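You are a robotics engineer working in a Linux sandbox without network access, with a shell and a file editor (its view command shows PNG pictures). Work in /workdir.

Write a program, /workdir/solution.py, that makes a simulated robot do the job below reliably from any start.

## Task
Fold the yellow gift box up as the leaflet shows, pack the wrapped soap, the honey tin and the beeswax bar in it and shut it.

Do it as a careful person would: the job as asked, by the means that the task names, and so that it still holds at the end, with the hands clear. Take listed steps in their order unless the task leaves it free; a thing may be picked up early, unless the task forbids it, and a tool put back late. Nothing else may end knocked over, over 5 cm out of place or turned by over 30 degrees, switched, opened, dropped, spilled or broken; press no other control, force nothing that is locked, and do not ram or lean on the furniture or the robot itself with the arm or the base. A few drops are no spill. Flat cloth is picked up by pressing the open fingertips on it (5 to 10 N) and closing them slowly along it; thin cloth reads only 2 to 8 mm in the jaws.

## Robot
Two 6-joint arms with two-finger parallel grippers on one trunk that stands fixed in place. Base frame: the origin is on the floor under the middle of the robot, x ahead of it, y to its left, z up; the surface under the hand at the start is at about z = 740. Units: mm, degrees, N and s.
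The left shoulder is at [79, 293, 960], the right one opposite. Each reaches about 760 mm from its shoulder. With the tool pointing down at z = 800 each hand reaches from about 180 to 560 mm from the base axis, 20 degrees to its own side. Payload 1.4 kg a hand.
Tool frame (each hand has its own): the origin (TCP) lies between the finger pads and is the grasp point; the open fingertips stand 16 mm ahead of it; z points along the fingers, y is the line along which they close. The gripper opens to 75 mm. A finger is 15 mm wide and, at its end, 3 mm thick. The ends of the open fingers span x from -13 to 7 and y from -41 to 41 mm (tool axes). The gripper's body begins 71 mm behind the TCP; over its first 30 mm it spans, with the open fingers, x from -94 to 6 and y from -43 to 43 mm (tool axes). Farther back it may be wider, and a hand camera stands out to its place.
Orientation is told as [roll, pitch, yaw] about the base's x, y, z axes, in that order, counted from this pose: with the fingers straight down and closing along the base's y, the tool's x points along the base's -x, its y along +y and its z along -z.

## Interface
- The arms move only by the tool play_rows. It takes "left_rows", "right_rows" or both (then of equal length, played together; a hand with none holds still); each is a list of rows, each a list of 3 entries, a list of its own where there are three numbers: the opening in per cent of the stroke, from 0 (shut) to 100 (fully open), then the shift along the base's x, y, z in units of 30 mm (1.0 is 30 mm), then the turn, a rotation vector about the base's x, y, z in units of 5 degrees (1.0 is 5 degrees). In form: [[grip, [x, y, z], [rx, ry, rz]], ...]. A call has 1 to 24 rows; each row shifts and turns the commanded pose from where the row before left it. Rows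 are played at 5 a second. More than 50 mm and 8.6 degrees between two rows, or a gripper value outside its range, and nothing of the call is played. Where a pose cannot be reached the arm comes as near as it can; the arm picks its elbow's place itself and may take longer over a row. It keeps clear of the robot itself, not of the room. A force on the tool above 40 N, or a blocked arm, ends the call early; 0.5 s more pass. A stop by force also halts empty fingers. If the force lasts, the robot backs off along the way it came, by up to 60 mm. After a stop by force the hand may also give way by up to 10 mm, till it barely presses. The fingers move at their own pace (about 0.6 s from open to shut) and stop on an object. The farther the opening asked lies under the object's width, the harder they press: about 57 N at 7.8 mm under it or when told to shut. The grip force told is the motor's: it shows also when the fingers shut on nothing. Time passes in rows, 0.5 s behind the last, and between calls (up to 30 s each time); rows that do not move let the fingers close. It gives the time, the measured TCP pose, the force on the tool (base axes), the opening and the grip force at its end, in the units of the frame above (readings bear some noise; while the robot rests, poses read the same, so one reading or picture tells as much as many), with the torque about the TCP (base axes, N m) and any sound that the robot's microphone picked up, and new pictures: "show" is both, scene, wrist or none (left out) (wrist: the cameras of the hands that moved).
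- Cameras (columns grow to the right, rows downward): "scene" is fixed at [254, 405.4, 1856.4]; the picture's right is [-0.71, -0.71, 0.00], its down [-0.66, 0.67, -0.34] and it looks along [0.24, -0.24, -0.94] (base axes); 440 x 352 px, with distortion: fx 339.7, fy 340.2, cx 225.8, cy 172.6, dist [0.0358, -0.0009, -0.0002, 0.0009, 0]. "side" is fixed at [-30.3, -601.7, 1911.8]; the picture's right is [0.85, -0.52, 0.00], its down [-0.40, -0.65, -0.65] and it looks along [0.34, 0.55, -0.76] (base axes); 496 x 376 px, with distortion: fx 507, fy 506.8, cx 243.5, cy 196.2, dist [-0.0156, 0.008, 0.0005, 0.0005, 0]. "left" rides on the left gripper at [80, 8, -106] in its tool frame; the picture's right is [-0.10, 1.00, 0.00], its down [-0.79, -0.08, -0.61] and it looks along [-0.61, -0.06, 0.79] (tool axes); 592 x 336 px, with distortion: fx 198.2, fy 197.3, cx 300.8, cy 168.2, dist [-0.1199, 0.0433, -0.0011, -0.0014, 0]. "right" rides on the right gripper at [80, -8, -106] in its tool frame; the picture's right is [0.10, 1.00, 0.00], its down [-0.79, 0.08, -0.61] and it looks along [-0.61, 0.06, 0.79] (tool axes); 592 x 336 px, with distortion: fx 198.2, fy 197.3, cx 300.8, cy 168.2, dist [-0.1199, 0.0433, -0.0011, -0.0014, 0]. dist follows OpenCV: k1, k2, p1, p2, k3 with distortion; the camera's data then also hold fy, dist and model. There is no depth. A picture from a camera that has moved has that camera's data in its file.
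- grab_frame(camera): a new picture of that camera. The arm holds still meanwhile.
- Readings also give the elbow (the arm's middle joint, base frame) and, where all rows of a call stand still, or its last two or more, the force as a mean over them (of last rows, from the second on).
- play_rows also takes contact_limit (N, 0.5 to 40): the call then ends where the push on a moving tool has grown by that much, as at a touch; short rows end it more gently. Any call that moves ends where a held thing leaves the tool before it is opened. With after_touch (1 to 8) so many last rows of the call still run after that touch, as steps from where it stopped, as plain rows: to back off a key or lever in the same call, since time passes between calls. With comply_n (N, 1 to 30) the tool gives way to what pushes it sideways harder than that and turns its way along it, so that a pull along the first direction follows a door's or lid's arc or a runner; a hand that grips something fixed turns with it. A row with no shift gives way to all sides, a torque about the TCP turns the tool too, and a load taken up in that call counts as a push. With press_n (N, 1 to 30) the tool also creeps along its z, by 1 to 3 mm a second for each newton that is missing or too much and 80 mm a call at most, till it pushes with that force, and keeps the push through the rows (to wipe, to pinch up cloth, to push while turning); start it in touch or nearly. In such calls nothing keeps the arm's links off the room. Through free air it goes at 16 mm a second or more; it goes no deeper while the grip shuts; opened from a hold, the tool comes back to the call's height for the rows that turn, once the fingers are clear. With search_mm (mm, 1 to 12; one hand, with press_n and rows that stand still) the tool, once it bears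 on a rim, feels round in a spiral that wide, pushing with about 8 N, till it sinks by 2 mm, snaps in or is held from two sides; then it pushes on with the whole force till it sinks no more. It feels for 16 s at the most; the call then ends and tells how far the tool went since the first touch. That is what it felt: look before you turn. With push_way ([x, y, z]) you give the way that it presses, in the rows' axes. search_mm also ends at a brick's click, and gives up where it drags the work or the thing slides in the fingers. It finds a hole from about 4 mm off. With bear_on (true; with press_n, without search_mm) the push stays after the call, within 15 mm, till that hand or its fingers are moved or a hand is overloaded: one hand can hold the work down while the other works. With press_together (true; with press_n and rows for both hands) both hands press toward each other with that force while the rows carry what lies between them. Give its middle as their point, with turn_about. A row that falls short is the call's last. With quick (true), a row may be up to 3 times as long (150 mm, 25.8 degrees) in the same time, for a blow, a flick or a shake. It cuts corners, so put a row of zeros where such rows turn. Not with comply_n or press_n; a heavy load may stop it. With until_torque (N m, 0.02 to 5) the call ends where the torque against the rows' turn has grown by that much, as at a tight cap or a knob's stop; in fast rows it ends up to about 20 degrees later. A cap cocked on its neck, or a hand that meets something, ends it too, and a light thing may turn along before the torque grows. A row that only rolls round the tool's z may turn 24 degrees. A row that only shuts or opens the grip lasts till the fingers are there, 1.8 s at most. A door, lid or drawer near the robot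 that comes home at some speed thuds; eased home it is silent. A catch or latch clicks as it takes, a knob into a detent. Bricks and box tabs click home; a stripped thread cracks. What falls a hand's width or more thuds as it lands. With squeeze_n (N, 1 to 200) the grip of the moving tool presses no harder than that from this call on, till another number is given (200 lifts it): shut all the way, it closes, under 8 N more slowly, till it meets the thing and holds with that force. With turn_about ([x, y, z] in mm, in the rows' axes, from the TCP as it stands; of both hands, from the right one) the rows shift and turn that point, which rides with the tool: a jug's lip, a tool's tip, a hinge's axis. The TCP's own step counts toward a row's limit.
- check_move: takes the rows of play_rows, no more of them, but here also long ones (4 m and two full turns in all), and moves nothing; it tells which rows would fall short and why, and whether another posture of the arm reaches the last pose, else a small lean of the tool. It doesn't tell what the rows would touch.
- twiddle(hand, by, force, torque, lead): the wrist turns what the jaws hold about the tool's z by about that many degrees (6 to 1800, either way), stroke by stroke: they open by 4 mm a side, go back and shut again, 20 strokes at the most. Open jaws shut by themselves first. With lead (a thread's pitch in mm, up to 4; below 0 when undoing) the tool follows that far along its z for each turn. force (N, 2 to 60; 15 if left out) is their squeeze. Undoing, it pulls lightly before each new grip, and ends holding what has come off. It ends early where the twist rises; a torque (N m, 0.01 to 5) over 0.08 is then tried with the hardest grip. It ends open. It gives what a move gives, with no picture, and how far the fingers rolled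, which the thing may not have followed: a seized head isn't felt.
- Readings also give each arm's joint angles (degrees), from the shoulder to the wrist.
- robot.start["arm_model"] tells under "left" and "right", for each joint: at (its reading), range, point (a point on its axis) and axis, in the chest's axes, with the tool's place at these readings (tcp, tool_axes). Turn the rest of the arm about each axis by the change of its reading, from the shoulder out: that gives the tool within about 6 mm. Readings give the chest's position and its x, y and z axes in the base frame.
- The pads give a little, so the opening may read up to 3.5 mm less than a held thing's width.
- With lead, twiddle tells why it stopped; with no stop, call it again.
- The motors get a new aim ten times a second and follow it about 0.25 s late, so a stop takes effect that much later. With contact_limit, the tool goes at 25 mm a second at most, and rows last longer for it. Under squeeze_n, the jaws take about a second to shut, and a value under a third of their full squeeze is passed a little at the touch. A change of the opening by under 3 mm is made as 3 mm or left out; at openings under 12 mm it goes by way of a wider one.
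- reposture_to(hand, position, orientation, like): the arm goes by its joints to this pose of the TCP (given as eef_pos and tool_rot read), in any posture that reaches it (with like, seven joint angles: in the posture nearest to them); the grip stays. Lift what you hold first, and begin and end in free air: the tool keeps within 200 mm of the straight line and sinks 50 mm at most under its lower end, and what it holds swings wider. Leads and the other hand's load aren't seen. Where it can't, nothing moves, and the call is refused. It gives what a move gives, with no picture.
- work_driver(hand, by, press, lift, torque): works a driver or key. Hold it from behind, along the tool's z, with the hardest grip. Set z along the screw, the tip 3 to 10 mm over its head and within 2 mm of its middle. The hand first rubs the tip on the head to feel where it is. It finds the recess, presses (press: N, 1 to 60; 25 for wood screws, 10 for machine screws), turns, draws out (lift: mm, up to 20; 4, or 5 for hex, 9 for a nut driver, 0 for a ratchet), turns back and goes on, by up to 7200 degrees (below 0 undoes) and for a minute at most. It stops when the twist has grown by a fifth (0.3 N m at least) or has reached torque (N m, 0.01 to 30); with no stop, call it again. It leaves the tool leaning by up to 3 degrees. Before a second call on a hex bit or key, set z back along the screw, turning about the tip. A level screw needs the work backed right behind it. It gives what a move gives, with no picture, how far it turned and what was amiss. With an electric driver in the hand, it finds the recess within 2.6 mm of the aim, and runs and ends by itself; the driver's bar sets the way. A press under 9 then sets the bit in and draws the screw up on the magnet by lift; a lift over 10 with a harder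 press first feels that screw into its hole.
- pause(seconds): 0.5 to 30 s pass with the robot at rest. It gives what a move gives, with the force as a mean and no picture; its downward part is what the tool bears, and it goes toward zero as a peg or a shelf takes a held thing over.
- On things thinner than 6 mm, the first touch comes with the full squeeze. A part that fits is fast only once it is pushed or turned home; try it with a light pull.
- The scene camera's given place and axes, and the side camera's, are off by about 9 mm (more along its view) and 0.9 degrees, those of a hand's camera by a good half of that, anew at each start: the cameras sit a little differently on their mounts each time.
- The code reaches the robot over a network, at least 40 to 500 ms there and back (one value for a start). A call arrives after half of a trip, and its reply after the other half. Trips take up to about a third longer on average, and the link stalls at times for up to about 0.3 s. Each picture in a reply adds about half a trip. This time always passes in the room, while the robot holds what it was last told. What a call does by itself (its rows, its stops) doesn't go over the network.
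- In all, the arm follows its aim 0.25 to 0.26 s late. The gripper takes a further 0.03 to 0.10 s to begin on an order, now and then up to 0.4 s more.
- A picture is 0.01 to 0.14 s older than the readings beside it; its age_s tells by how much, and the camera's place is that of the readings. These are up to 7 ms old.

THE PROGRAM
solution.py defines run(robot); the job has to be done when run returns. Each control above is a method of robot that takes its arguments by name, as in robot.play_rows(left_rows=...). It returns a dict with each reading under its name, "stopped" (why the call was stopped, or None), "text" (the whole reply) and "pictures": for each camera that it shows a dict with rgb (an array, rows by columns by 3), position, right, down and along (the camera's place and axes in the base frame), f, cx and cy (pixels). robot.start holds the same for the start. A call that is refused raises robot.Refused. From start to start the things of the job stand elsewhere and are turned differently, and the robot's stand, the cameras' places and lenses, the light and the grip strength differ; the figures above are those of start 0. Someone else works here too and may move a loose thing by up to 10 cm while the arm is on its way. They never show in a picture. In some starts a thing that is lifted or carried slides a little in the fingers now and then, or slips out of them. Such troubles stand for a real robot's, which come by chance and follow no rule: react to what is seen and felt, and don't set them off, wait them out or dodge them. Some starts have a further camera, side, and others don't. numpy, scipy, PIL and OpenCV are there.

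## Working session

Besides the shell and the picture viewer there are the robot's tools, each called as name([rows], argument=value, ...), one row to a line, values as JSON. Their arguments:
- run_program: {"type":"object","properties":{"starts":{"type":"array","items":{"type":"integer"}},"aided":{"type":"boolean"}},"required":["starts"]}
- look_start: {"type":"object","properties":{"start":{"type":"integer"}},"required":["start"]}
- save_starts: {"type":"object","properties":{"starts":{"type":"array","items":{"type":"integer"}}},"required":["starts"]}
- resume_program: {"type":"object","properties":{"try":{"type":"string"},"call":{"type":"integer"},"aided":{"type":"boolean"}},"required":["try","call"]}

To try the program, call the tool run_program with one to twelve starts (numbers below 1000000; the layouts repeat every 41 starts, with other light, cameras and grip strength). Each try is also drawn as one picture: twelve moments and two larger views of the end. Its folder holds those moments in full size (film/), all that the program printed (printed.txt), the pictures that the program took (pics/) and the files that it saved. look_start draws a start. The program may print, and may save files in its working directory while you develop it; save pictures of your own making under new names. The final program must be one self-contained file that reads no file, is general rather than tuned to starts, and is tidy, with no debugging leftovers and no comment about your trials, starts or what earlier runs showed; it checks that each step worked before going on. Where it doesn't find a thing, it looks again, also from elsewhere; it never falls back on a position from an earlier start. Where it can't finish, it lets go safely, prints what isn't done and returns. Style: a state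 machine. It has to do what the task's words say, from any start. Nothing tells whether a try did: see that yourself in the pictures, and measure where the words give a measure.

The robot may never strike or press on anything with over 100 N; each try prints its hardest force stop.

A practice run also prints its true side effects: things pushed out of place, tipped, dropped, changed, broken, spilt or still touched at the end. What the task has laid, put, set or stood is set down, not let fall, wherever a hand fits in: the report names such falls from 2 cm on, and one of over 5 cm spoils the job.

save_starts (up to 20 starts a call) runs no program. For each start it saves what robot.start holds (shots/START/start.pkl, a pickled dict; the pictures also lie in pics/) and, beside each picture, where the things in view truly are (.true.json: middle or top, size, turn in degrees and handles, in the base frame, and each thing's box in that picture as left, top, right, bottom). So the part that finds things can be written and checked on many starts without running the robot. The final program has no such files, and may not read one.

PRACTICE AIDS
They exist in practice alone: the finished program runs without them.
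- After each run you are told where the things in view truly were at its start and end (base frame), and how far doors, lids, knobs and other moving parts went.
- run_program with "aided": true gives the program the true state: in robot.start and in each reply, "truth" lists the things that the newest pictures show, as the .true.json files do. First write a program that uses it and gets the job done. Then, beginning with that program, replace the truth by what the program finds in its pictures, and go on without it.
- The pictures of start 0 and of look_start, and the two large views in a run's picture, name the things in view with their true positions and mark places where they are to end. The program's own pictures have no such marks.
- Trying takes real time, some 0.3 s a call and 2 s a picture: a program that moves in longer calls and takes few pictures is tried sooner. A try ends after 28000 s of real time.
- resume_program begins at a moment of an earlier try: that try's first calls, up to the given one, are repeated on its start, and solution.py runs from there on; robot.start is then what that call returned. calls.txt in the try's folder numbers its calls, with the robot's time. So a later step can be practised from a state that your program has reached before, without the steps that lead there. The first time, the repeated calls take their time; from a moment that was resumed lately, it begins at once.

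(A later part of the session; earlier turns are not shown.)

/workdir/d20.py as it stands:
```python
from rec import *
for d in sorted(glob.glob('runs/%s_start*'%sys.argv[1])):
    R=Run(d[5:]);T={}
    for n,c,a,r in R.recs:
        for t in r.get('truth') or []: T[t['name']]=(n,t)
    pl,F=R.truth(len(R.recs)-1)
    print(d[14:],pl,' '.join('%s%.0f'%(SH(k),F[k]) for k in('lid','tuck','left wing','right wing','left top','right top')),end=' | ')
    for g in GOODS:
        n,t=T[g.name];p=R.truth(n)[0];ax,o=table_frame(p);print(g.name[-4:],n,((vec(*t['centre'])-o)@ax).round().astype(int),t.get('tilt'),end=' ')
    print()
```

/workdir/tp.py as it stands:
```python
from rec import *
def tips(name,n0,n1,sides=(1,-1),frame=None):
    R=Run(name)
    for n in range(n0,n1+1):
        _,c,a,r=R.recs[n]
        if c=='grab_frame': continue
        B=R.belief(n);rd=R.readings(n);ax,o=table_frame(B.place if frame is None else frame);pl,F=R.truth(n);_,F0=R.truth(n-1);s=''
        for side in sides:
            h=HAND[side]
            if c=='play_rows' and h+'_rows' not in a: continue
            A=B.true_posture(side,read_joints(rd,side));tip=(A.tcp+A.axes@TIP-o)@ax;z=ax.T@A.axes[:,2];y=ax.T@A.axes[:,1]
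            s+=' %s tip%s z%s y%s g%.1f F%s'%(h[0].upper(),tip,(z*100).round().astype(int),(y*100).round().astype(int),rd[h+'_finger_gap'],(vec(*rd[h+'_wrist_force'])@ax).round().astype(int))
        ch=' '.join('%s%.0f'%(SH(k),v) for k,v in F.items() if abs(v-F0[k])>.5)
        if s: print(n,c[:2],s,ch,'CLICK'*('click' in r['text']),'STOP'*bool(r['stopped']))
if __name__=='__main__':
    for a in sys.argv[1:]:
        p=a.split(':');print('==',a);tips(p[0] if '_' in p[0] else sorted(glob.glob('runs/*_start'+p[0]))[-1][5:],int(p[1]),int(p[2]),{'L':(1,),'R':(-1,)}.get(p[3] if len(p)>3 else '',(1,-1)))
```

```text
truly, parts that move: yellow gift box back wall turns from 90 (shut) to 0 (open) degrees: -0 at the start, -1 to 91.1 on the way, 91 at the end; yellow gift box right back ear turns from 90 (shut) to 0 (open) degrees: 0 at the start, 0 to 125.4 on the way, 89.5 at the end; yellow gift box right outer wall turns from 90 (shut) to 0 (open) degrees: -0 at the start, -0 to 90.3 on the way, 89.7 at the end; yellow gift box lid turns from 90 (shut) to 0 (open) degrees: -0 at the start, -41.1 to 91.5 on the way, 91.4 at the end; yellow gift box right lid wing turns from 90 (shut) to 0 (open) degrees: 0 at the start, -1 to 162.7 on the way, 94.7 at the end; yellow gift box left back ear turns from 90 (shut) to 0 (open) degrees: 0 at the start, 0 to 127.9 on the way, 89.5 at the end; yellow gift box right wall top turns from 90 (shut) to 0 (open) degrees: 0 at the start, -0.8 to 89.7 on the way, 79.3 at the end; yellow gift box front wall turns from 90 (shut) to 0 (open) degrees: 0 at the start, 0 to 147.8 on the way, 89.3 at the end
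The box is folded, packed and shut.
t 691 in DONE

start 85: the program ran to its end; ended at 772 s after 529 calls; force stops 0; side effects: none; picture: runs/067_start85/film.png
truly, at the start (base frame, mm): yellow gift box middle [480.0, 241.0, 741.0], turned -132.0 degrees; wrapped soap middle [699.0, -164.0, 756.0], turned -101.0 degrees; yellow gift box inside top [483.0, 239.0, 743.0], turned -132.0 degrees; honey tin middle [523.0, -138.0, 757.0], turned -98.0 degrees; beeswax bar middle [612.0, -151.0, 756.0], turned -94.0 degrees; yellow gift box right inner wall middle [344.0, 90.0, 741.0], turned to 0.0 degrees (shut 90.0, open 0.0); yellow gift box right wall top middle [370.0, 119.0, 741.0], turned to 0.0 degrees (shut 90.0, open 0.0); yellow gift box right outer wall middle [397.0, 148.0, 741.0], turned to -0.0 degrees (shut 90.0, open 0.0); yellow gift box right front ear middle [344.0, 219.0, 741.0], turned to -0.0 degrees (shut 90.0, open 0.0); yellow gift box right back ear middle [473.0, 103.0, 741.0], turned to 0.0 degrees (shut 90.0, open 0.0); yellow gift box front wall middle [415.0, 300.0, 741.0], turned to 0.0 degrees (shut 90.0, open 0.0); yellow gift box back wall middle [546.0, 183.0, 741.0], turned to -0.0 degrees (shut 90.0, open 0.0); yellow gift box right lid wing middle [540.0, 48.0, 741.0], turned to 0.0 degrees (shut 90.0, open 0.0); yellow gift box lid middle [610.0, 125.0, 741.0], turned to -0.0 degrees (shut 90.0, open 0.0); yellow gift box left front ear middle [487.0, 379.0, 741.0], turned to -0.0 degrees (shut 90.0, open 0.0); yellow gift box left outer wall middle [563.0, 335.0, 741.0], turned to -0.0 degrees (shut 90.0, open 0.0)
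truly, at the end (base frame, mm): yellow gift box inside top [514.0, 108.0, 743.0], turned -41.0 degrees; yellow gift box left wall top middle [448.0, 161.0, 815.0], turned to 83.4 degrees (shut 90.0, open 0.0)
truly, parts that move: yellow gift box right inner wall turns from 90 (shut) to 0 (open) degrees: 0 at the start, -2.5 to 111.1 on the way, 94.1 at the end; yellow gift box right wall top turns from 90 (shut) to 0 (open) degrees: 0 at the start, -2.2 to 99.3 on the way, 85.3 at the end; yellow gift box right outer wall turns from 90 (shut) to 0 (open) degrees: -0 at the start, -0 to 90.3 on the way, 89.6 at the end; yellow gift box right front ear turns from 90 (shut) to 0 (open) degrees: -0 at the start, -60 to 145.7 on the way, 89.5 at the end; yellow gift box right back ear turns from 90 (shut) to 0 (open) degrees: 0 at the start, 0 to 130.2 on the way, 89.4 at the end; yellow gift box front wall turns from 90 (shut) to 0 (open) degrees: 0 at the start, 0 to 155.9 on the way, 89.3 at the end; yellow gift box back wall turns from 90 (shut) to 0 (open) degrees: -0 at the start, -0.8 to 91.1 on the way, 91 at the end; yellow gift box right lid wing turns from 90 (shut) to 0 (open) degrees: 0 at the start, -2 to 164.9 on the way, 95.6 at the end
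The box is folded, packed and shut.
t 772 in DONE

start 93: the program ran to its end; ended at 864 s after 490 calls; force stops 0; side effects: none; picture: runs/067_start93/film.png
truly, at the start (base frame, mm): yellow gift box middle [312.0, 239.0, 741.0], turned -88.0 degrees; wrapped soap middle [469.0, -2.0, 756.0], turned -10.0 degrees; yellow gift box inside top [316.0, 239.0, 743.0], turned -88.0 degrees; honey tin middle [447.0, -179.0, 757.0], turned -7.0 degrees; beeswax bar middle [458.0, -90.0, 756.0], turned -3.0 degrees; yellow gift box right outer wall middle [318.0, 114.0, 741.0], turned to -0.0 degrees (shut 90.0, open 0.0); yellow gift box right front ear middle [231.0, 128.0, 741.0], turned to -0.0 degrees (shut 90.0, open 0.0); yellow gift box right wall top middle [320.0, 75.0, 741.0], turned to 0.0 degrees (shut 90.0, open 0.0); yellow gift box front wall middle [225.0, 236.0, 741.0], turned to -0.0 degrees (shut 90.0, open 0.0); yellow gift box right back ear middle [403.0, 135.0, 741.0], turned to 0.0 degrees (shut 90.0, open 0.0); yellow gift box right inner wall middle [321.0, 36.0, 741.0], turned to 0.0 degrees (shut 90.0, open 0.0); yellow gift box back wall middle [401.0, 243.0, 741.0], turned to -0.0 degrees (shut 90.0, open 0.0); yellow gift box right lid wing middle [490.0, 143.0, 741.0], turned to 0.0 degrees (shut 90.0, open 0.0); yellow gift box left front ear middle [221.0, 343.0, 741.0], turned to -0.0 degrees (shut 90.0, open 0.0); yellow gift box left outer wall middle [307.0, 364.0, 741.0], turned to -0.0 degrees (shut 90.0, open 0.0); yellow gift box lid middle [487.0, 247.0, 741.0], turned to -0.0 degrees (shut 90.0, open 0.0)
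truly, at the end (base frame, mm): yellow gift box inside top [497.0, 167.0, 743.0], turned -32.0 degrees; yellow gift box left wall top middle [422.0, 209.0, 815.0], turned to 82.5 degrees (shut 90.0, open 0.0); yellow gift box left outer wall middle [419.0, 210.0, 778.0], turned to 89.7 degrees (shut 90.0, open 0.0); yellow gift box left inner wall middle [426.0, 207.0, 780.0], turned to 96.9 degrees (shut 90.0, open 0.0); yellow gift box left lid wing middle [432.0, 205.0, 786.0], turned to 94.7 degrees (shut 90.0, open 0.0)
truly, parts that move: yellow gift box right outer wall turns from 90 (shut) to 0 (open) degrees: -0 at the start, -0 to 90.3 on the way, 89.7 at the end; yellow gift box right front ear turns from 90 (shut) to 0 (open) degrees: -0 at the start, -27.9 to 140.3 on the way, 89.5 at the end; yellow gift box right wall top turns from 90 (shut) to 0 (open) degrees: 0 at the start, 0 to 94.7 on the way, 80.3 at the end; yellow gift box front wall turns from 90 (shut) to 0 (open) degrees: -0 at the start, -0 to 147.3 on the way, 89.3 at the end; yellow gift box right back ear turns from 90 (shut) to 0 (open) degrees: 0 at the start, 0 to 128.9 on the way, 89.5 at the end; yellow gift box right inner wall turns from 90 (shut) to 0 (open) degrees: 0 at the start, -0.1 to 109.5 on the way, 99 at the end; yellow gift box back wall turns from 90 (shut) to 0 (open) degrees: -0 at the start, -0.5 to 91.1 on the way, 91 at the end; yellow gift box right lid wing turns from 90 (shut) to 0 (open) degrees: 0 at the start, -2.7 to 162.8 on the way, 94.4 at the end
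The box is folded, packed and shut.
t 863 in DONE

start 107: the program ran to its end; ended at 947 s after 464 calls; force stops 0; side effects: none; picture: runs/067_start107/film.png
truly, at the start (base frame, mm): yellow gift box middle [464.0, 156.0, 741.0], turned -58.0 degrees; wrapped soap middle [450.0, -255.0, 756.0], turned 81.0 degrees; yellow gift box inside top [468.0, 158.0, 743.0], turned -58.0 degrees; honey tin middle [627.0, -274.0, 757.0], turned 84.0 degrees; beeswax bar middle [538.0, -264.0, 756.0], turned 88.0 degrees; yellow gift box front wall middle [390.0, 109.0, 741.0], turned to 0.0 degrees (shut 90.0, open 0.0); yellow gift box left front ear middle [334.0, 201.0, 741.0], turned to -0.0 degrees (shut 90.0, open 0.0); yellow gift box right front ear middle [449.0, 19.0, 741.0], turned to -0.0 degrees (shut 90.0, open 0.0); yellow gift box left outer wall middle [397.0, 261.0, 741.0], turned to -0.0 degrees (shut 90.0, open 0.0); yellow gift box left wall top middle [376.0, 295.0, 741.0], turned to 0.0 degrees (shut 90.0, open 0.0); goods board middle [538.0, -264.0, 744.0], turned 84.0 degrees; yellow gift box left inner wall middle [355.0, 328.0, 741.0], turned to 0.0 degrees (shut 90.0, open 0.0); yellow gift box right outer wall middle [531.0, 50.0, 741.0], turned to -0.0 degrees (shut 90.0, open 0.0); yellow gift box back wall middle [539.0, 203.0, 741.0], turned to -0.0 degrees (shut 90.0, open 0.0); yellow gift box left back ear middle [480.0, 293.0, 741.0], turned to 0.0 degrees (shut 90.0, open 0.0); yellow gift box right wall top middle [552.0, 17.0, 741.0], turned to 0.0 degrees (shut 90.0, open 0.0)
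truly, at the end (base frame, mm): yellow gift box inside top [500.0, 110.0, 743.0], turned -42.0 degrees; goods board middle [538.0, -264.0, 744.0], turned 84.0 degrees; yellow gift box left wall top middle [433.0, 164.0, 815.0], turned to 81.0 degrees (shut 90.0, open 0.0); yellow gift box left outer wall middle [431.0, 166.0, 778.0], turned to 89.7 degrees (shut 90.0, open 0.0)
truly, parts that move: yellow gift box front wall turns from 90 (shut) to 0 (open) degrees: 0 at the start, 0 to 149.7 on the way, 89.3 at the end; yellow gift box left front ear turns from 90 (shut) to 0 (open) degrees: -0 at the start, -38 to 141.1 on the way, 89.5 at the end; yellow gift box right front ear turns from 90 (shut) to 0 (open) degrees: -0 at the start, -38 to 141.8 on the way, 89.5 at the end; yellow gift box left outer wall turns from 90 (shut) to 0 (open) degrees: -0 at the start, -0 to 90.3 on the way, 89.7 at the end; yellow gift box left wall top turns from 90 (shut) to 0 (open) degrees: 0 at the start, 0 to 99.5 on the way, 81 at the end; yellow gift box left inner wall turns from 90 (shut) to 0 (open) degrees: 0 at the start, 0 to 110.3 on the way, 98.3 at the end; yellow gift box right outer wall turns from 90 (shut) to 0 (open) degrees: -0 at the start, -0 to 90.3 on the way, 89.7 at the end; yellow gift box back wall turns from 90 (shut) to 0 (open) degrees: -0 at the start, -1.1 to 91.1 on the way, 91 at the end
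Trouble in raising the front wall: a move was cut short: out of reach
The box is folded, packed and shut.
t 945 in DONE

start 84: the program ran to its end; ended at 664 s after 337 calls; force stops 0; side effects: none; picture: runs/067_start84/film.png
truly, at the start (base frame, mm): yellow gift box middle [487.0, 297.0, 741.0], turned -77.0 degrees; wrapped soap middle [531.0, -66.0, 756.0], turned 13.0 degrees; yellow gift box inside top [490.0, 298.0, 743.0], turned -77.0 degrees; honey tin middle [582.0, -236.0, 757.0], turned 16.0 degrees; beeswax bar middle [556.0, -150.0, 756.0], turned 20.0 degrees; yellow gift box front wall middle [401.0, 278.0, 741.0], turned to -0.0 degrees (shut 90.0, open 0.0); yellow gift box right front ear middle [425.0, 173.0, 741.0], turned to -0.0 degrees (shut 90.0, open 0.0); yellow gift box left front ear middle [379.0, 384.0, 741.0], turned to -0.0 degrees (shut 90.0, open 0.0); yellow gift box right outer wall middle [514.0, 175.0, 741.0], turned to -0.0 degrees (shut 90.0, open 0.0); yellow gift box right wall top middle [522.0, 137.0, 741.0], turned to 0.0 degrees (shut 90.0, open 0.0); yellow gift box right inner wall middle [531.0, 99.0, 741.0], turned to 0.0 degrees (shut 90.0, open 0.0); yellow gift box left outer wall middle [459.0, 419.0, 741.0], turned to -0.0 degrees (shut 90.0, open 0.0); yellow gift box back wall middle [573.0, 317.0, 741.0], turned to -0.0 degrees (shut 90.0, open 0.0); yellow gift box right back ear middle [594.0, 211.0, 741.0], turned to 0.0 degrees (shut 90.0, open 0.0); yellow gift box left wall top middle [451.0, 458.0, 741.0], turned to 0.0 degrees (shut 90.0, open 0.0); yellow gift box left back ear middle [548.0, 421.0, 741.0], turned to 0.0 degrees (shut 90.0, open 0.0)
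truly, at the end (base frame, mm): yellow gift box middle [440.0, 180.0, 741.0], turned -80.0 degrees; wrapped soap middle [531.0, -66.0, 756.0], turned 13.0 degrees; yellow gift box inside top [444.0, 181.0, 743.0], turned -80.0 degrees; honey tin middle [582.0, -236.0, 757.0], turned 16.0 degrees; beeswax bar middle [556.0, -150.0, 756.0], turned 20.0 degrees; yellow gift box left inner wall middle [404.0, 381.0, 743.0], turned to 1.1 degrees (shut 90.0, open 0.0); yellow gift box left front ear middle [396.0, 261.0, 777.0], turned to 85.0 degrees (shut 90.0, open 0.0); yellow gift box left wall top middle [411.0, 343.0, 742.0], turned to 1.1 degrees (shut 90.0, open 0.0); yellow gift box left outer wall middle [418.0, 303.0, 742.0], turned to 0.2 degrees (shut 90.0, open 0.0); yellow gift box left back ear middle [477.0, 280.0, 783.0], turned to 72.3 degrees (shut 90.0, open 0.0); yellow gift box left lid wing middle [545.0, 304.0, 839.0], turned to 1.2 degrees (shut 90.0, open 0.0); yellow gift box front wall middle [388.0, 171.0, 778.0], turned to 88.9 degrees (shut 90.0, open 0.0)
truly, parts that move: yellow gift box front wall turns from 90 (shut) to 0 (open) degrees: -0 at the start, -0 to 148.3 on the way, 88.9 at the end; yellow gift box right front ear turns from 90 (shut) to 0 (open) degrees: -0 at the start, -32.5 to 141.8 on the way, 82.3 at the end; yellow gift box left front ear turns from 90 (shut) to 0 (open) degrees: -0 at the start, -32.5 to 143.9 on the way, 85 at the end; yellow gift box right outer wall turns from 90 (shut) to 0 (open) degrees: -0 at the start, -0 to 68.5 on the way, 28.2 at the end; yellow gift box right wall top turns from 90 (shut) to 0 (open) degrees: 0 at the start, -0.3 to 7.8 on the way, -0.3 at the end; yellow gift box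 right inner wall turns from 90 (shut) to 0 (open) degrees: 0 at the start, -0.7 to 6.7 on the way, -0.5 at the end; yellow gift box left outer wall turns from 90 (shut) to 0 (open) degrees: -0 at the start, -0 to 10.2 on the way, 0.2 at the end; yellow gift box back wall turns from 90 (shut) to 0 (open) degrees: -0 at the start, -0.6 to 72.7 on the way, 54.2 at the end
Not done: folding the ears in (left) keeps failing. Side walls latched: 0 of 2. Goods not packed: wrapped soap, beeswax bar, honey tin. Lid at -3 of 90 degrees.
t 661 in FOLD_EARS 1

start 78: the program ran to its end; ended at 771 s after 469 calls; force stops 0; side effects: none; picture: runs/067_start78/film.png
truly, at the start (base frame, mm): yellow gift box middle [364.0, 47.0, 741.0], turned -90.0 degrees; wrapped soap middle [628.0, -242.0, 756.0], turned -73.0 degrees; yellow gift box inside top [368.0, 47.0, 743.0], turned -90.0 degrees; honey tin middle [461.0, -302.0, 757.0], turned -70.0 degrees; beeswax bar middle [545.0, -272.0, 756.0], turned -66.0 degrees; yellow gift box front wall middle [276.0, 47.0, 741.0], turned to -0.0 degrees (shut 90.0, open 0.0); yellow gift box right front ear middle [278.0, -61.0, 741.0], turned to -0.0 degrees (shut 90.0, open 0.0); yellow gift box right outer wall middle [364.0, -78.0, 741.0], turned to -0.0 degrees (shut 90.0, open 0.0); yellow gift box left front ear middle [277.0, 155.0, 741.0], turned to -0.0 degrees (shut 90.0, open 0.0); yellow gift box right inner wall middle [365.0, -157.0, 741.0], turned to 0.0 degrees (shut 90.0, open 0.0); yellow gift box right wall top middle [364.0, -118.0, 741.0], turned to 0.0 degrees (shut 90.0, open 0.0); yellow gift box left outer wall middle [364.0, 172.0, 741.0], turned to -0.0 degrees (shut 90.0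, open 0.0); yellow gift box back wall middle [452.0, 47.0, 741.0], turned to -0.0 degrees (shut 90.0, open 0.0); yellow gift box right back ear middle [451.0, -60.0, 741.0], turned to 0.0 degrees (shut 90.0, open 0.0); yellow gift box left wall top middle [364.0, 212.0, 741.0], turned to 0.0 degrees (shut 90.0, open 0.0); yellow gift box left back ear middle [450.0, 155.0, 741.0], turned to 0.0 degrees (shut 90.0, open 0.0)
truly, at the end (base frame, mm): yellow gift box inside top [543.0, 133.0, 743.0], turned -41.0 degrees; goods board middle [545.0, -272.0, 744.0], turned -70.0 degrees; yellow gift box left wall top middle [476.0, 186.0, 815.0], turned to 81.2 degrees (shut 90.0, open 0.0)
truly, parts that move: yellow gift box front wall turns from 90 (shut) to 0 (open) degrees: -0 at the start, -0 to 147.2 on the way, 89.3 at the end; yellow gift box right front ear turns from 90 (shut) to 0 (open) degrees: -0 at the start, -27.9 to 143.7 on the way, 89.5 at the end; yellow gift box right outer wall turns from 90 (shut) to 0 (open) degrees: -0 at the start, -0.1 to 90.3 on the way, 89.7 at the end; yellow gift box left front ear turns from 90 (shut) to 0 (open) degrees: -0 at the start, -27.9 to 137.8 on the way, 89.5 at the end; yellow gift box right inner wall turns from 90 (shut) to 0 (open) degrees: 0 at the start, -1.3 to 109.9 on the way, 97.4 at the end; yellow gift box right wall top turns from 90 (shut) to 0 (open) degrees: 0 at the start, -1.1 to 96.9 on the way, 82 at the end; yellow gift box left outer wall turns from 90 (shut) to 0 (open) degrees: -0 at the start, -0 to 90.3 on the way, 89.7 at the end; yellow gift box back wall turns from 90 (shut) to 0 (open) degrees: -0 at the start, -0.8 to 91.1 on the way, 91 at the end
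The box is folded, packed and shut.
t 770 in DONE
```

```bash
cd /workdir
python3 d20.py 067 | cut -c1-150; grep -E "FOLD_EARS 1|look|begin" runs/067_start84/log.txt | tail -32 | cut -c1-190 | head -24; sed -n 75,89p src/d_ops.py
```

```text
104 [522.  61.  39.] Lid91 Tk88 Lw95 Rw94 Lt82 Rt84 | soap 455 [  1 -20  11] 0  bar 454 [ 6 33 11] 0  tin 455 [ -3 -18  29] 0 
105 [522.  23.  38.] Lid91 Tk88 Lw96 Rw95 Lt82 Rt79 | soap 449 [  4 -19  11] 0  bar 447 [ 1 32 11] 0  tin 449 [  5 -15  29] 0 
107 [497. 107.  48.] Lid91 Tk88 Lw96 Rw96 Lt81 Rt82 | soap 459 [  2 -21  11] 0  bar 458 [10 33 11] 0  tin 459 [  0 -21  29] 0 
162 [503. 109.  49.] Lid91 Tk88 Lw94 Rw94 Lt82 Rt78 | soap 496 [  7 -20  11] 0  bar 495 [ 7 32 11] 0  tin 496 [  8 -17  29] 0 
226 [470. 220.  -4.] Lid-0 Tk0 Lw0 Rw0 Lt0 Rt-0 | soap 151 [ 326 -343   16] 0  bar 151 [ 246 -381   16] 0  tin 151 [ 165 -420   17] 0 
78 [540. 130.  49.] Lid91 Tk88 Lw95 Rw96 Lt81 Rt82 | soap 464 [  0 -17  11] 0  bar 462 [ 2 36 11] 0  tin 464 [ -4 -14  29] 0 
84 [440. 180.  10.] Lid-4 Tk-0 Lw1 Rw4 Lt1 Rt-0 | soap 337 [  47 -258   16] 0  bar 337 [  57 -345   16] 0  tin 337 [  68 -434   17] 0 
85 [512. 105.  49.] Lid91 Tk88 Lw95 Rw96 Lt83 Rt85 | soap 524 [  4 -19  11] 0  bar 523 [ 8 32 11] 0  tin 524 [  4 -17  29] 0 
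89 [521. 162.  59.] Lid91 Tk88 Lw93 Rw94 Lt82 Rt82 | soap 550 [  8 -23  11] 0  bar 549 [10 30 11] 0  tin 550 [ 13 -19  29] 0 
93 [495. 163.  58.] Lid91 Tk88 Lw95 Rw94 Lt82 Rt80 | soap 485 [  1 -19  11] 0  bar 436 [ 6 33 11] 0  tin 485 [ -3 -15  29] 0 
94 [546. 127.  49.] Lid91 Tk88 Lw95 Rw97 Lt81 Rt78 | soap 509 [ -2 -20  11] 0  bar 507 [ 8 33 11] 0  tin 509 [  5 -16  29] 0 
95 [542. 125.  49.] Lid91 Tk88 Lw95 Rw94 Lt81 Rt78 | soap 454 [  1 -20  11] 0  bar 452 [10 35 11] 0  tin 454 [  7 -17  29] 0 
215 455.1   look [-1] dplace [-3.1 -1.3 -0.3] Rfe -3/82
224 469.9   look [-1] dplace [-3.1 -1.6 -0.3] Rfe 78/82
224 469.9   begin right crease_flap []
227 474.9   look [-1] dplace [-3.1 -1.4 -0.3] 
240 498.5   look [-1] dplace [-4.1 -1.3  0. ] Ro 35/35 Rbe 78/73
240 498.5 FOLD_EARS 1 at [418. 305.   0.] {'l': 'front'} | true F89 Rfe82 Lfe-16 Ro35 B54 Rbe73 Lid-4 Rw4
244 510.3   begin right grip_front [50, -30, 1]
248 516.0   look [-1] dplace [-3.  -1.2  0.4] Rbe 79/73
252 526.7   begin left fold_ear ['front']
255 530.0   look [1] dplace [-2.6 -0.9  0. ] Rbe 79/73
265 546.0   look [1] dplace [-3.4 -0.8 -0.1] Lfe -0/82 Rbe 80/73
265 546.0   begin left fold_ear ['back']
268 550.4   look [1] dplace [-3.  -0.9 -0. ] Lfe -0/82 Rbe 81/73
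275 562.8   look [1] dplace [-2.8 -0.2  0.2] Lfe -1/82 B 55/54 Rbe 80/73 Lbe 76/72
275 562.8 FOLD_EARS 1 at [437. 180.  10.] {'r': 'front'} | true F89 Rfe82 Lfe82 Ro28 B54 Rbe73 Lbe72 Lid-4 Rw4
276 567.0   begin left fold_ear ['front']
279 569.6   look [1] dplace [-2.9 -0.4  0.2] Lfe -1/82 Rbe 80/73
288 584.1   look [1] dplace [-3.4 -0.7  0.2] Lfe -2/84 Rbe 81/73 Lbe 78/72
288 584.1 FOLD_EARS 1 at [437. 179.  10.] {'r': 'front'} | true F89 Rfe82 Lfe84 Ro28 B54 Rbe73 Lbe72 Lid-4 Rw4
289 588.0   begin left fold_ear ['front']
292 589.6   look [1] dplace [-3.3 -0.8  0.2] Lfe -2/84 Rbe 81/73 Lbe 78/72
301 604.4   look [1] dplace [-3.4 -0.6  0.2] Lfe -2/84 Rbe 82/73 Lbe 79/72
301 604.4 FOLD_EARS 1 at [437. 179.  10.] {'r': 'front'} | true F89 Rfe82 Lfe84 Ro28 B54 Rbe73 Lbe72 Lid-4 Rw4
302 608.2   begin left fold_ear ['front']
def crease_front(folds, peak, anchor, y, force=20):
    """One fingertip stands on the crease, the other takes the free edge and rolls it up."""
    axes, middle = rot(-2.2 * Y) @ leaning(0, 0, -90 * anchor), vec(-94, y, CARD / 2)
    tip = vec(0, 35.5 * anchor, 16)
    foot = middle + axes @ (tip - TIP)
    path = Path.start(middle + 70 * Z, axes, STROKE).to(middle + 8 * Z, trim=1.2)
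    path.to(middle, dwell=0.2).to(force=-force * Z, dwell=0.2)
    path.to(foot, tip=tip, dwell=0.2).to(gap=57, squeeze=8, dwell=1.2)
    for angle in (0.8, 1.6, 2.4):
        path.to(axes=rot(angle * Y) @ axes, stage="ease", dwell=0.8)
    path.to(axes=rot(6 * Y) @ axes, stage="roll", stride=7)
    path.to(axes=rot(peak * Y) @ axes, stride=14, dwell=3, expect=(60, 72))
    path.to(gap=STROKE, squeeze=FULL_SQUEEZE, force=0 * Z, stride=22, stage="leave")
    return path.to(foot + vec(0, 0, 25), rot((peak - 6) * Y) @ axes).to(foot + vec(0, 0, 85), rot(10 * Y) @ axes)
```

```bash
cd /workdir; grep -E "begin|look" runs/067_start226/log.txt | sed -n 1,6p | cut -c1-150; python3 tp.py 067_start226:44:54:L | cut -c1-150; python3 tp.py 065_start62:44:54:L | cut -c1-150;  grep -E "begin|look" runs/065_start62/log.txt | sed -n 1,2p | cut -c1-150
```

```text
 44  56.4   begin left crease_front [34, 1, 35, 20]
 47  68.5   look [1] dplace [-3.6  3.5  0.4] 
 63  93.6   look [1, -1] dplace [-3.3 -0.1 -0.9] F 2/0 Ro 4/0 Ri -4/0 B 16/-0 Lo -1/0 Li -0/-0 Lw -7/0 Lid -0/-0 Rw -32/0
 63  93.6   begin left crease_front [34, 1, 35, 24]
 66 107.9   look [1] dplace [-1.8 -0.5 -0.9] B 15/-0 Lw -8/0 Rw -30/0
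 83 138.1   look [1, -1] dplace [-1.2 -1.2 -0.7] F 2/0 Ro 4/0 Ri -6/0 B 13/-0 Lo -0/0 Li 1/-0 Lw -9/0 Lid -2/-0 Rw -24/0
== 067_start226:44:54:L
45 pl  L tip[-94.4  35.4  70.8] z[   3    0 -100] y[100   1   3] g75.0 F[ 2 -1  0]   
48 pl  L tip[-89.9  34.7   8.9] z[   4    0 -100] y[100   0   4] g75.0 F[-1  0  2]   
49 pl  L tip[-97.1  32.7  -3.3] z[   2   -1 -100] y[100   1   2] g75.0 F[-1  0 19]   
50 pl  L tip[-92.6  32.4  -3.9] z[   4   -1 -100] y[100   1   4] g59.8 F[ 0  0 18]   
51 pa  L tip[-92.6  32.4  -3.9] z[   4   -1 -100] y[100   1   4] g59.8 F[ 1  1 18]   
52 pl  L tip[-81.9  33.4  18.4] z[-51  -1 -86] y[ 86  -1 -51] g57.7 F[-2  1 20]   
53 pa  L tip[-81.9  33.2  18.4] z[-51  -1 -86] y[ 86  -1 -51] g57.7 F[-2  1 19]   
54 pl  L tip[-83.   34.4  22. ] z[-52  -1 -86] y[ 86  -1 -52] g58.3 F[ 5 -2  0]   
== 065_start62:44:54:L
45 pl  L tip[-95.8  35.4  70.5] z[   3    0 -100] y[100   0   3] g74.8 F[-6  1  1]   
48 pl  L tip[-94.2  34.9  10. ] z[   4    0 -100] y[100   0   4] g74.8 F[3 1 0]   
49 pl  L tip[-99.5  34.6  -1.1] z[   2    0 -100] y[100   0   2] g74.8 F[-2  1 21]   
50 pl  L tip[-97.8  34.2  -1.1] z[   3    0 -100] y[100   0   3] g65.0 F[ 2  0 20]   
51 pa  L tip[-97.9  34.2  -1.1] z[   3    0 -100] y[100   0   3] g65.0 F[ 1  0 20]   
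52 pl  L tip[-84.6  34.7  20. ] z[-51   0 -86] y[ 86   0 -51] g64.8 F[-5  0 20] F33  
53 pa  L tip[-84.5  34.7  20.1] z[-51   0 -86] y[ 86   0 -51] g64.8 F[-3 -1 20]   
54 pl  L tip[-93.4  34.4  92. ] z[-14   0 -99] y[ 99   0 -14] g74.8 F[6 1 0] F11  
 44  57.7   begin left crease_front [34, 1, 35, 20]
 47  69.0   look [1] dplace [ 5.3 -0.8  0.3] 
```

```bash
cd /workdir; ls; wc -l src/*
```

```text
__pycache__
all.sh
b.sh
body.py
body2.py
body3.py
build.py
c30.py
cal1.pkl
cal1.py
cal2.pkl
cal2.py
cal3.py
d1.py
d10.py
d11.py
d12.py
d13.py
d14.py
d15.py
d16.py
d17.py
d18.py
d19.py
d2.py
d20.py
d21.py
d22.py
d23.py
d24.py
d25.py
d26.py
d3.py
d4.py
d5.py
d6.py
d7.py
d8.py
d9.py
dev.py
devtest.py
dry.py
dump0.py
e1.py
e10.py
e11.py
e12.py
e13.py
e14.py
e15.py
e16.py
e17.py
e18.py
e19.py
e2.py
e20.py
e21.py
e22.py
e23.py
e24.py
e25.py
e26.py
e27.py
e28.py
e3.py
e4.py
e5.py
e6.py
e7.py
e8.py
e9.py
ed.py
fing.pkl
fing.py
fr.py
g1.py
geo0.py
gv.py
handview.py
kin.py
lay.py
leaf.py
mk.sh
mkres.py
mont.py
o1.py
o2.py
o3.py
o4.py
o5.py
o6.py
o7.py
o8.py
outl.py
outl2.py
pics
reach.py
rec.py
runs
shots
slot.py
solution.py
src
src_058
src_061
src_062
src_065
src_067
start0
stiff.py
stub.py
sw.py
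t1.py
t2.py
t3.py
t4.py
tp.py
tri.py
tv.py
unused.py
v
v1.py
x1.py
x2.py
xbox.py
xcal.py
xlib.py
xlib2.py
xops.py
xvec.py
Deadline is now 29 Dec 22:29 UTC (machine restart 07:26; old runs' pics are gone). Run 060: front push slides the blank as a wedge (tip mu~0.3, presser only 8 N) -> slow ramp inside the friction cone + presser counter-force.
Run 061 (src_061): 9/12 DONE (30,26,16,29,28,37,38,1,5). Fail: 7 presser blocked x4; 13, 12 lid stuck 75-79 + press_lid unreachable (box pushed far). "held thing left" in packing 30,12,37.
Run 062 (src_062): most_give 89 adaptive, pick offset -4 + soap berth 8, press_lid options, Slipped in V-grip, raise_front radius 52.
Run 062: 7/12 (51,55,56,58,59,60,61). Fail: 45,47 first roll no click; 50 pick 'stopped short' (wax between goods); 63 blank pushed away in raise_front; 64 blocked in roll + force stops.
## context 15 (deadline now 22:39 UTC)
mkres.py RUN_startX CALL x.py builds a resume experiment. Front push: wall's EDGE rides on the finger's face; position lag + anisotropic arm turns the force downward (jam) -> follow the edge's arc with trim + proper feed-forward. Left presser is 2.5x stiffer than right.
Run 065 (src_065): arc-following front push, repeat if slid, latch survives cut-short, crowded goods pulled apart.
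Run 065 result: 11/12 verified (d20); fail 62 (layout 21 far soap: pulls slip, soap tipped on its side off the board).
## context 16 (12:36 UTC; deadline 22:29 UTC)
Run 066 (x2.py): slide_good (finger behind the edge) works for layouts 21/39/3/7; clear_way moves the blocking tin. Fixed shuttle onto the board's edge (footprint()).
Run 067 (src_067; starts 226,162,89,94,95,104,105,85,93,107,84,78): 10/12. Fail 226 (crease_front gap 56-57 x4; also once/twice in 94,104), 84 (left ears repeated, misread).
   352 src/a_geom.py
   478 src/b_vision.py
   429 src/c_motion.py
   343 src/d_ops.py
   962 src/e_job.py
  2564 total
```

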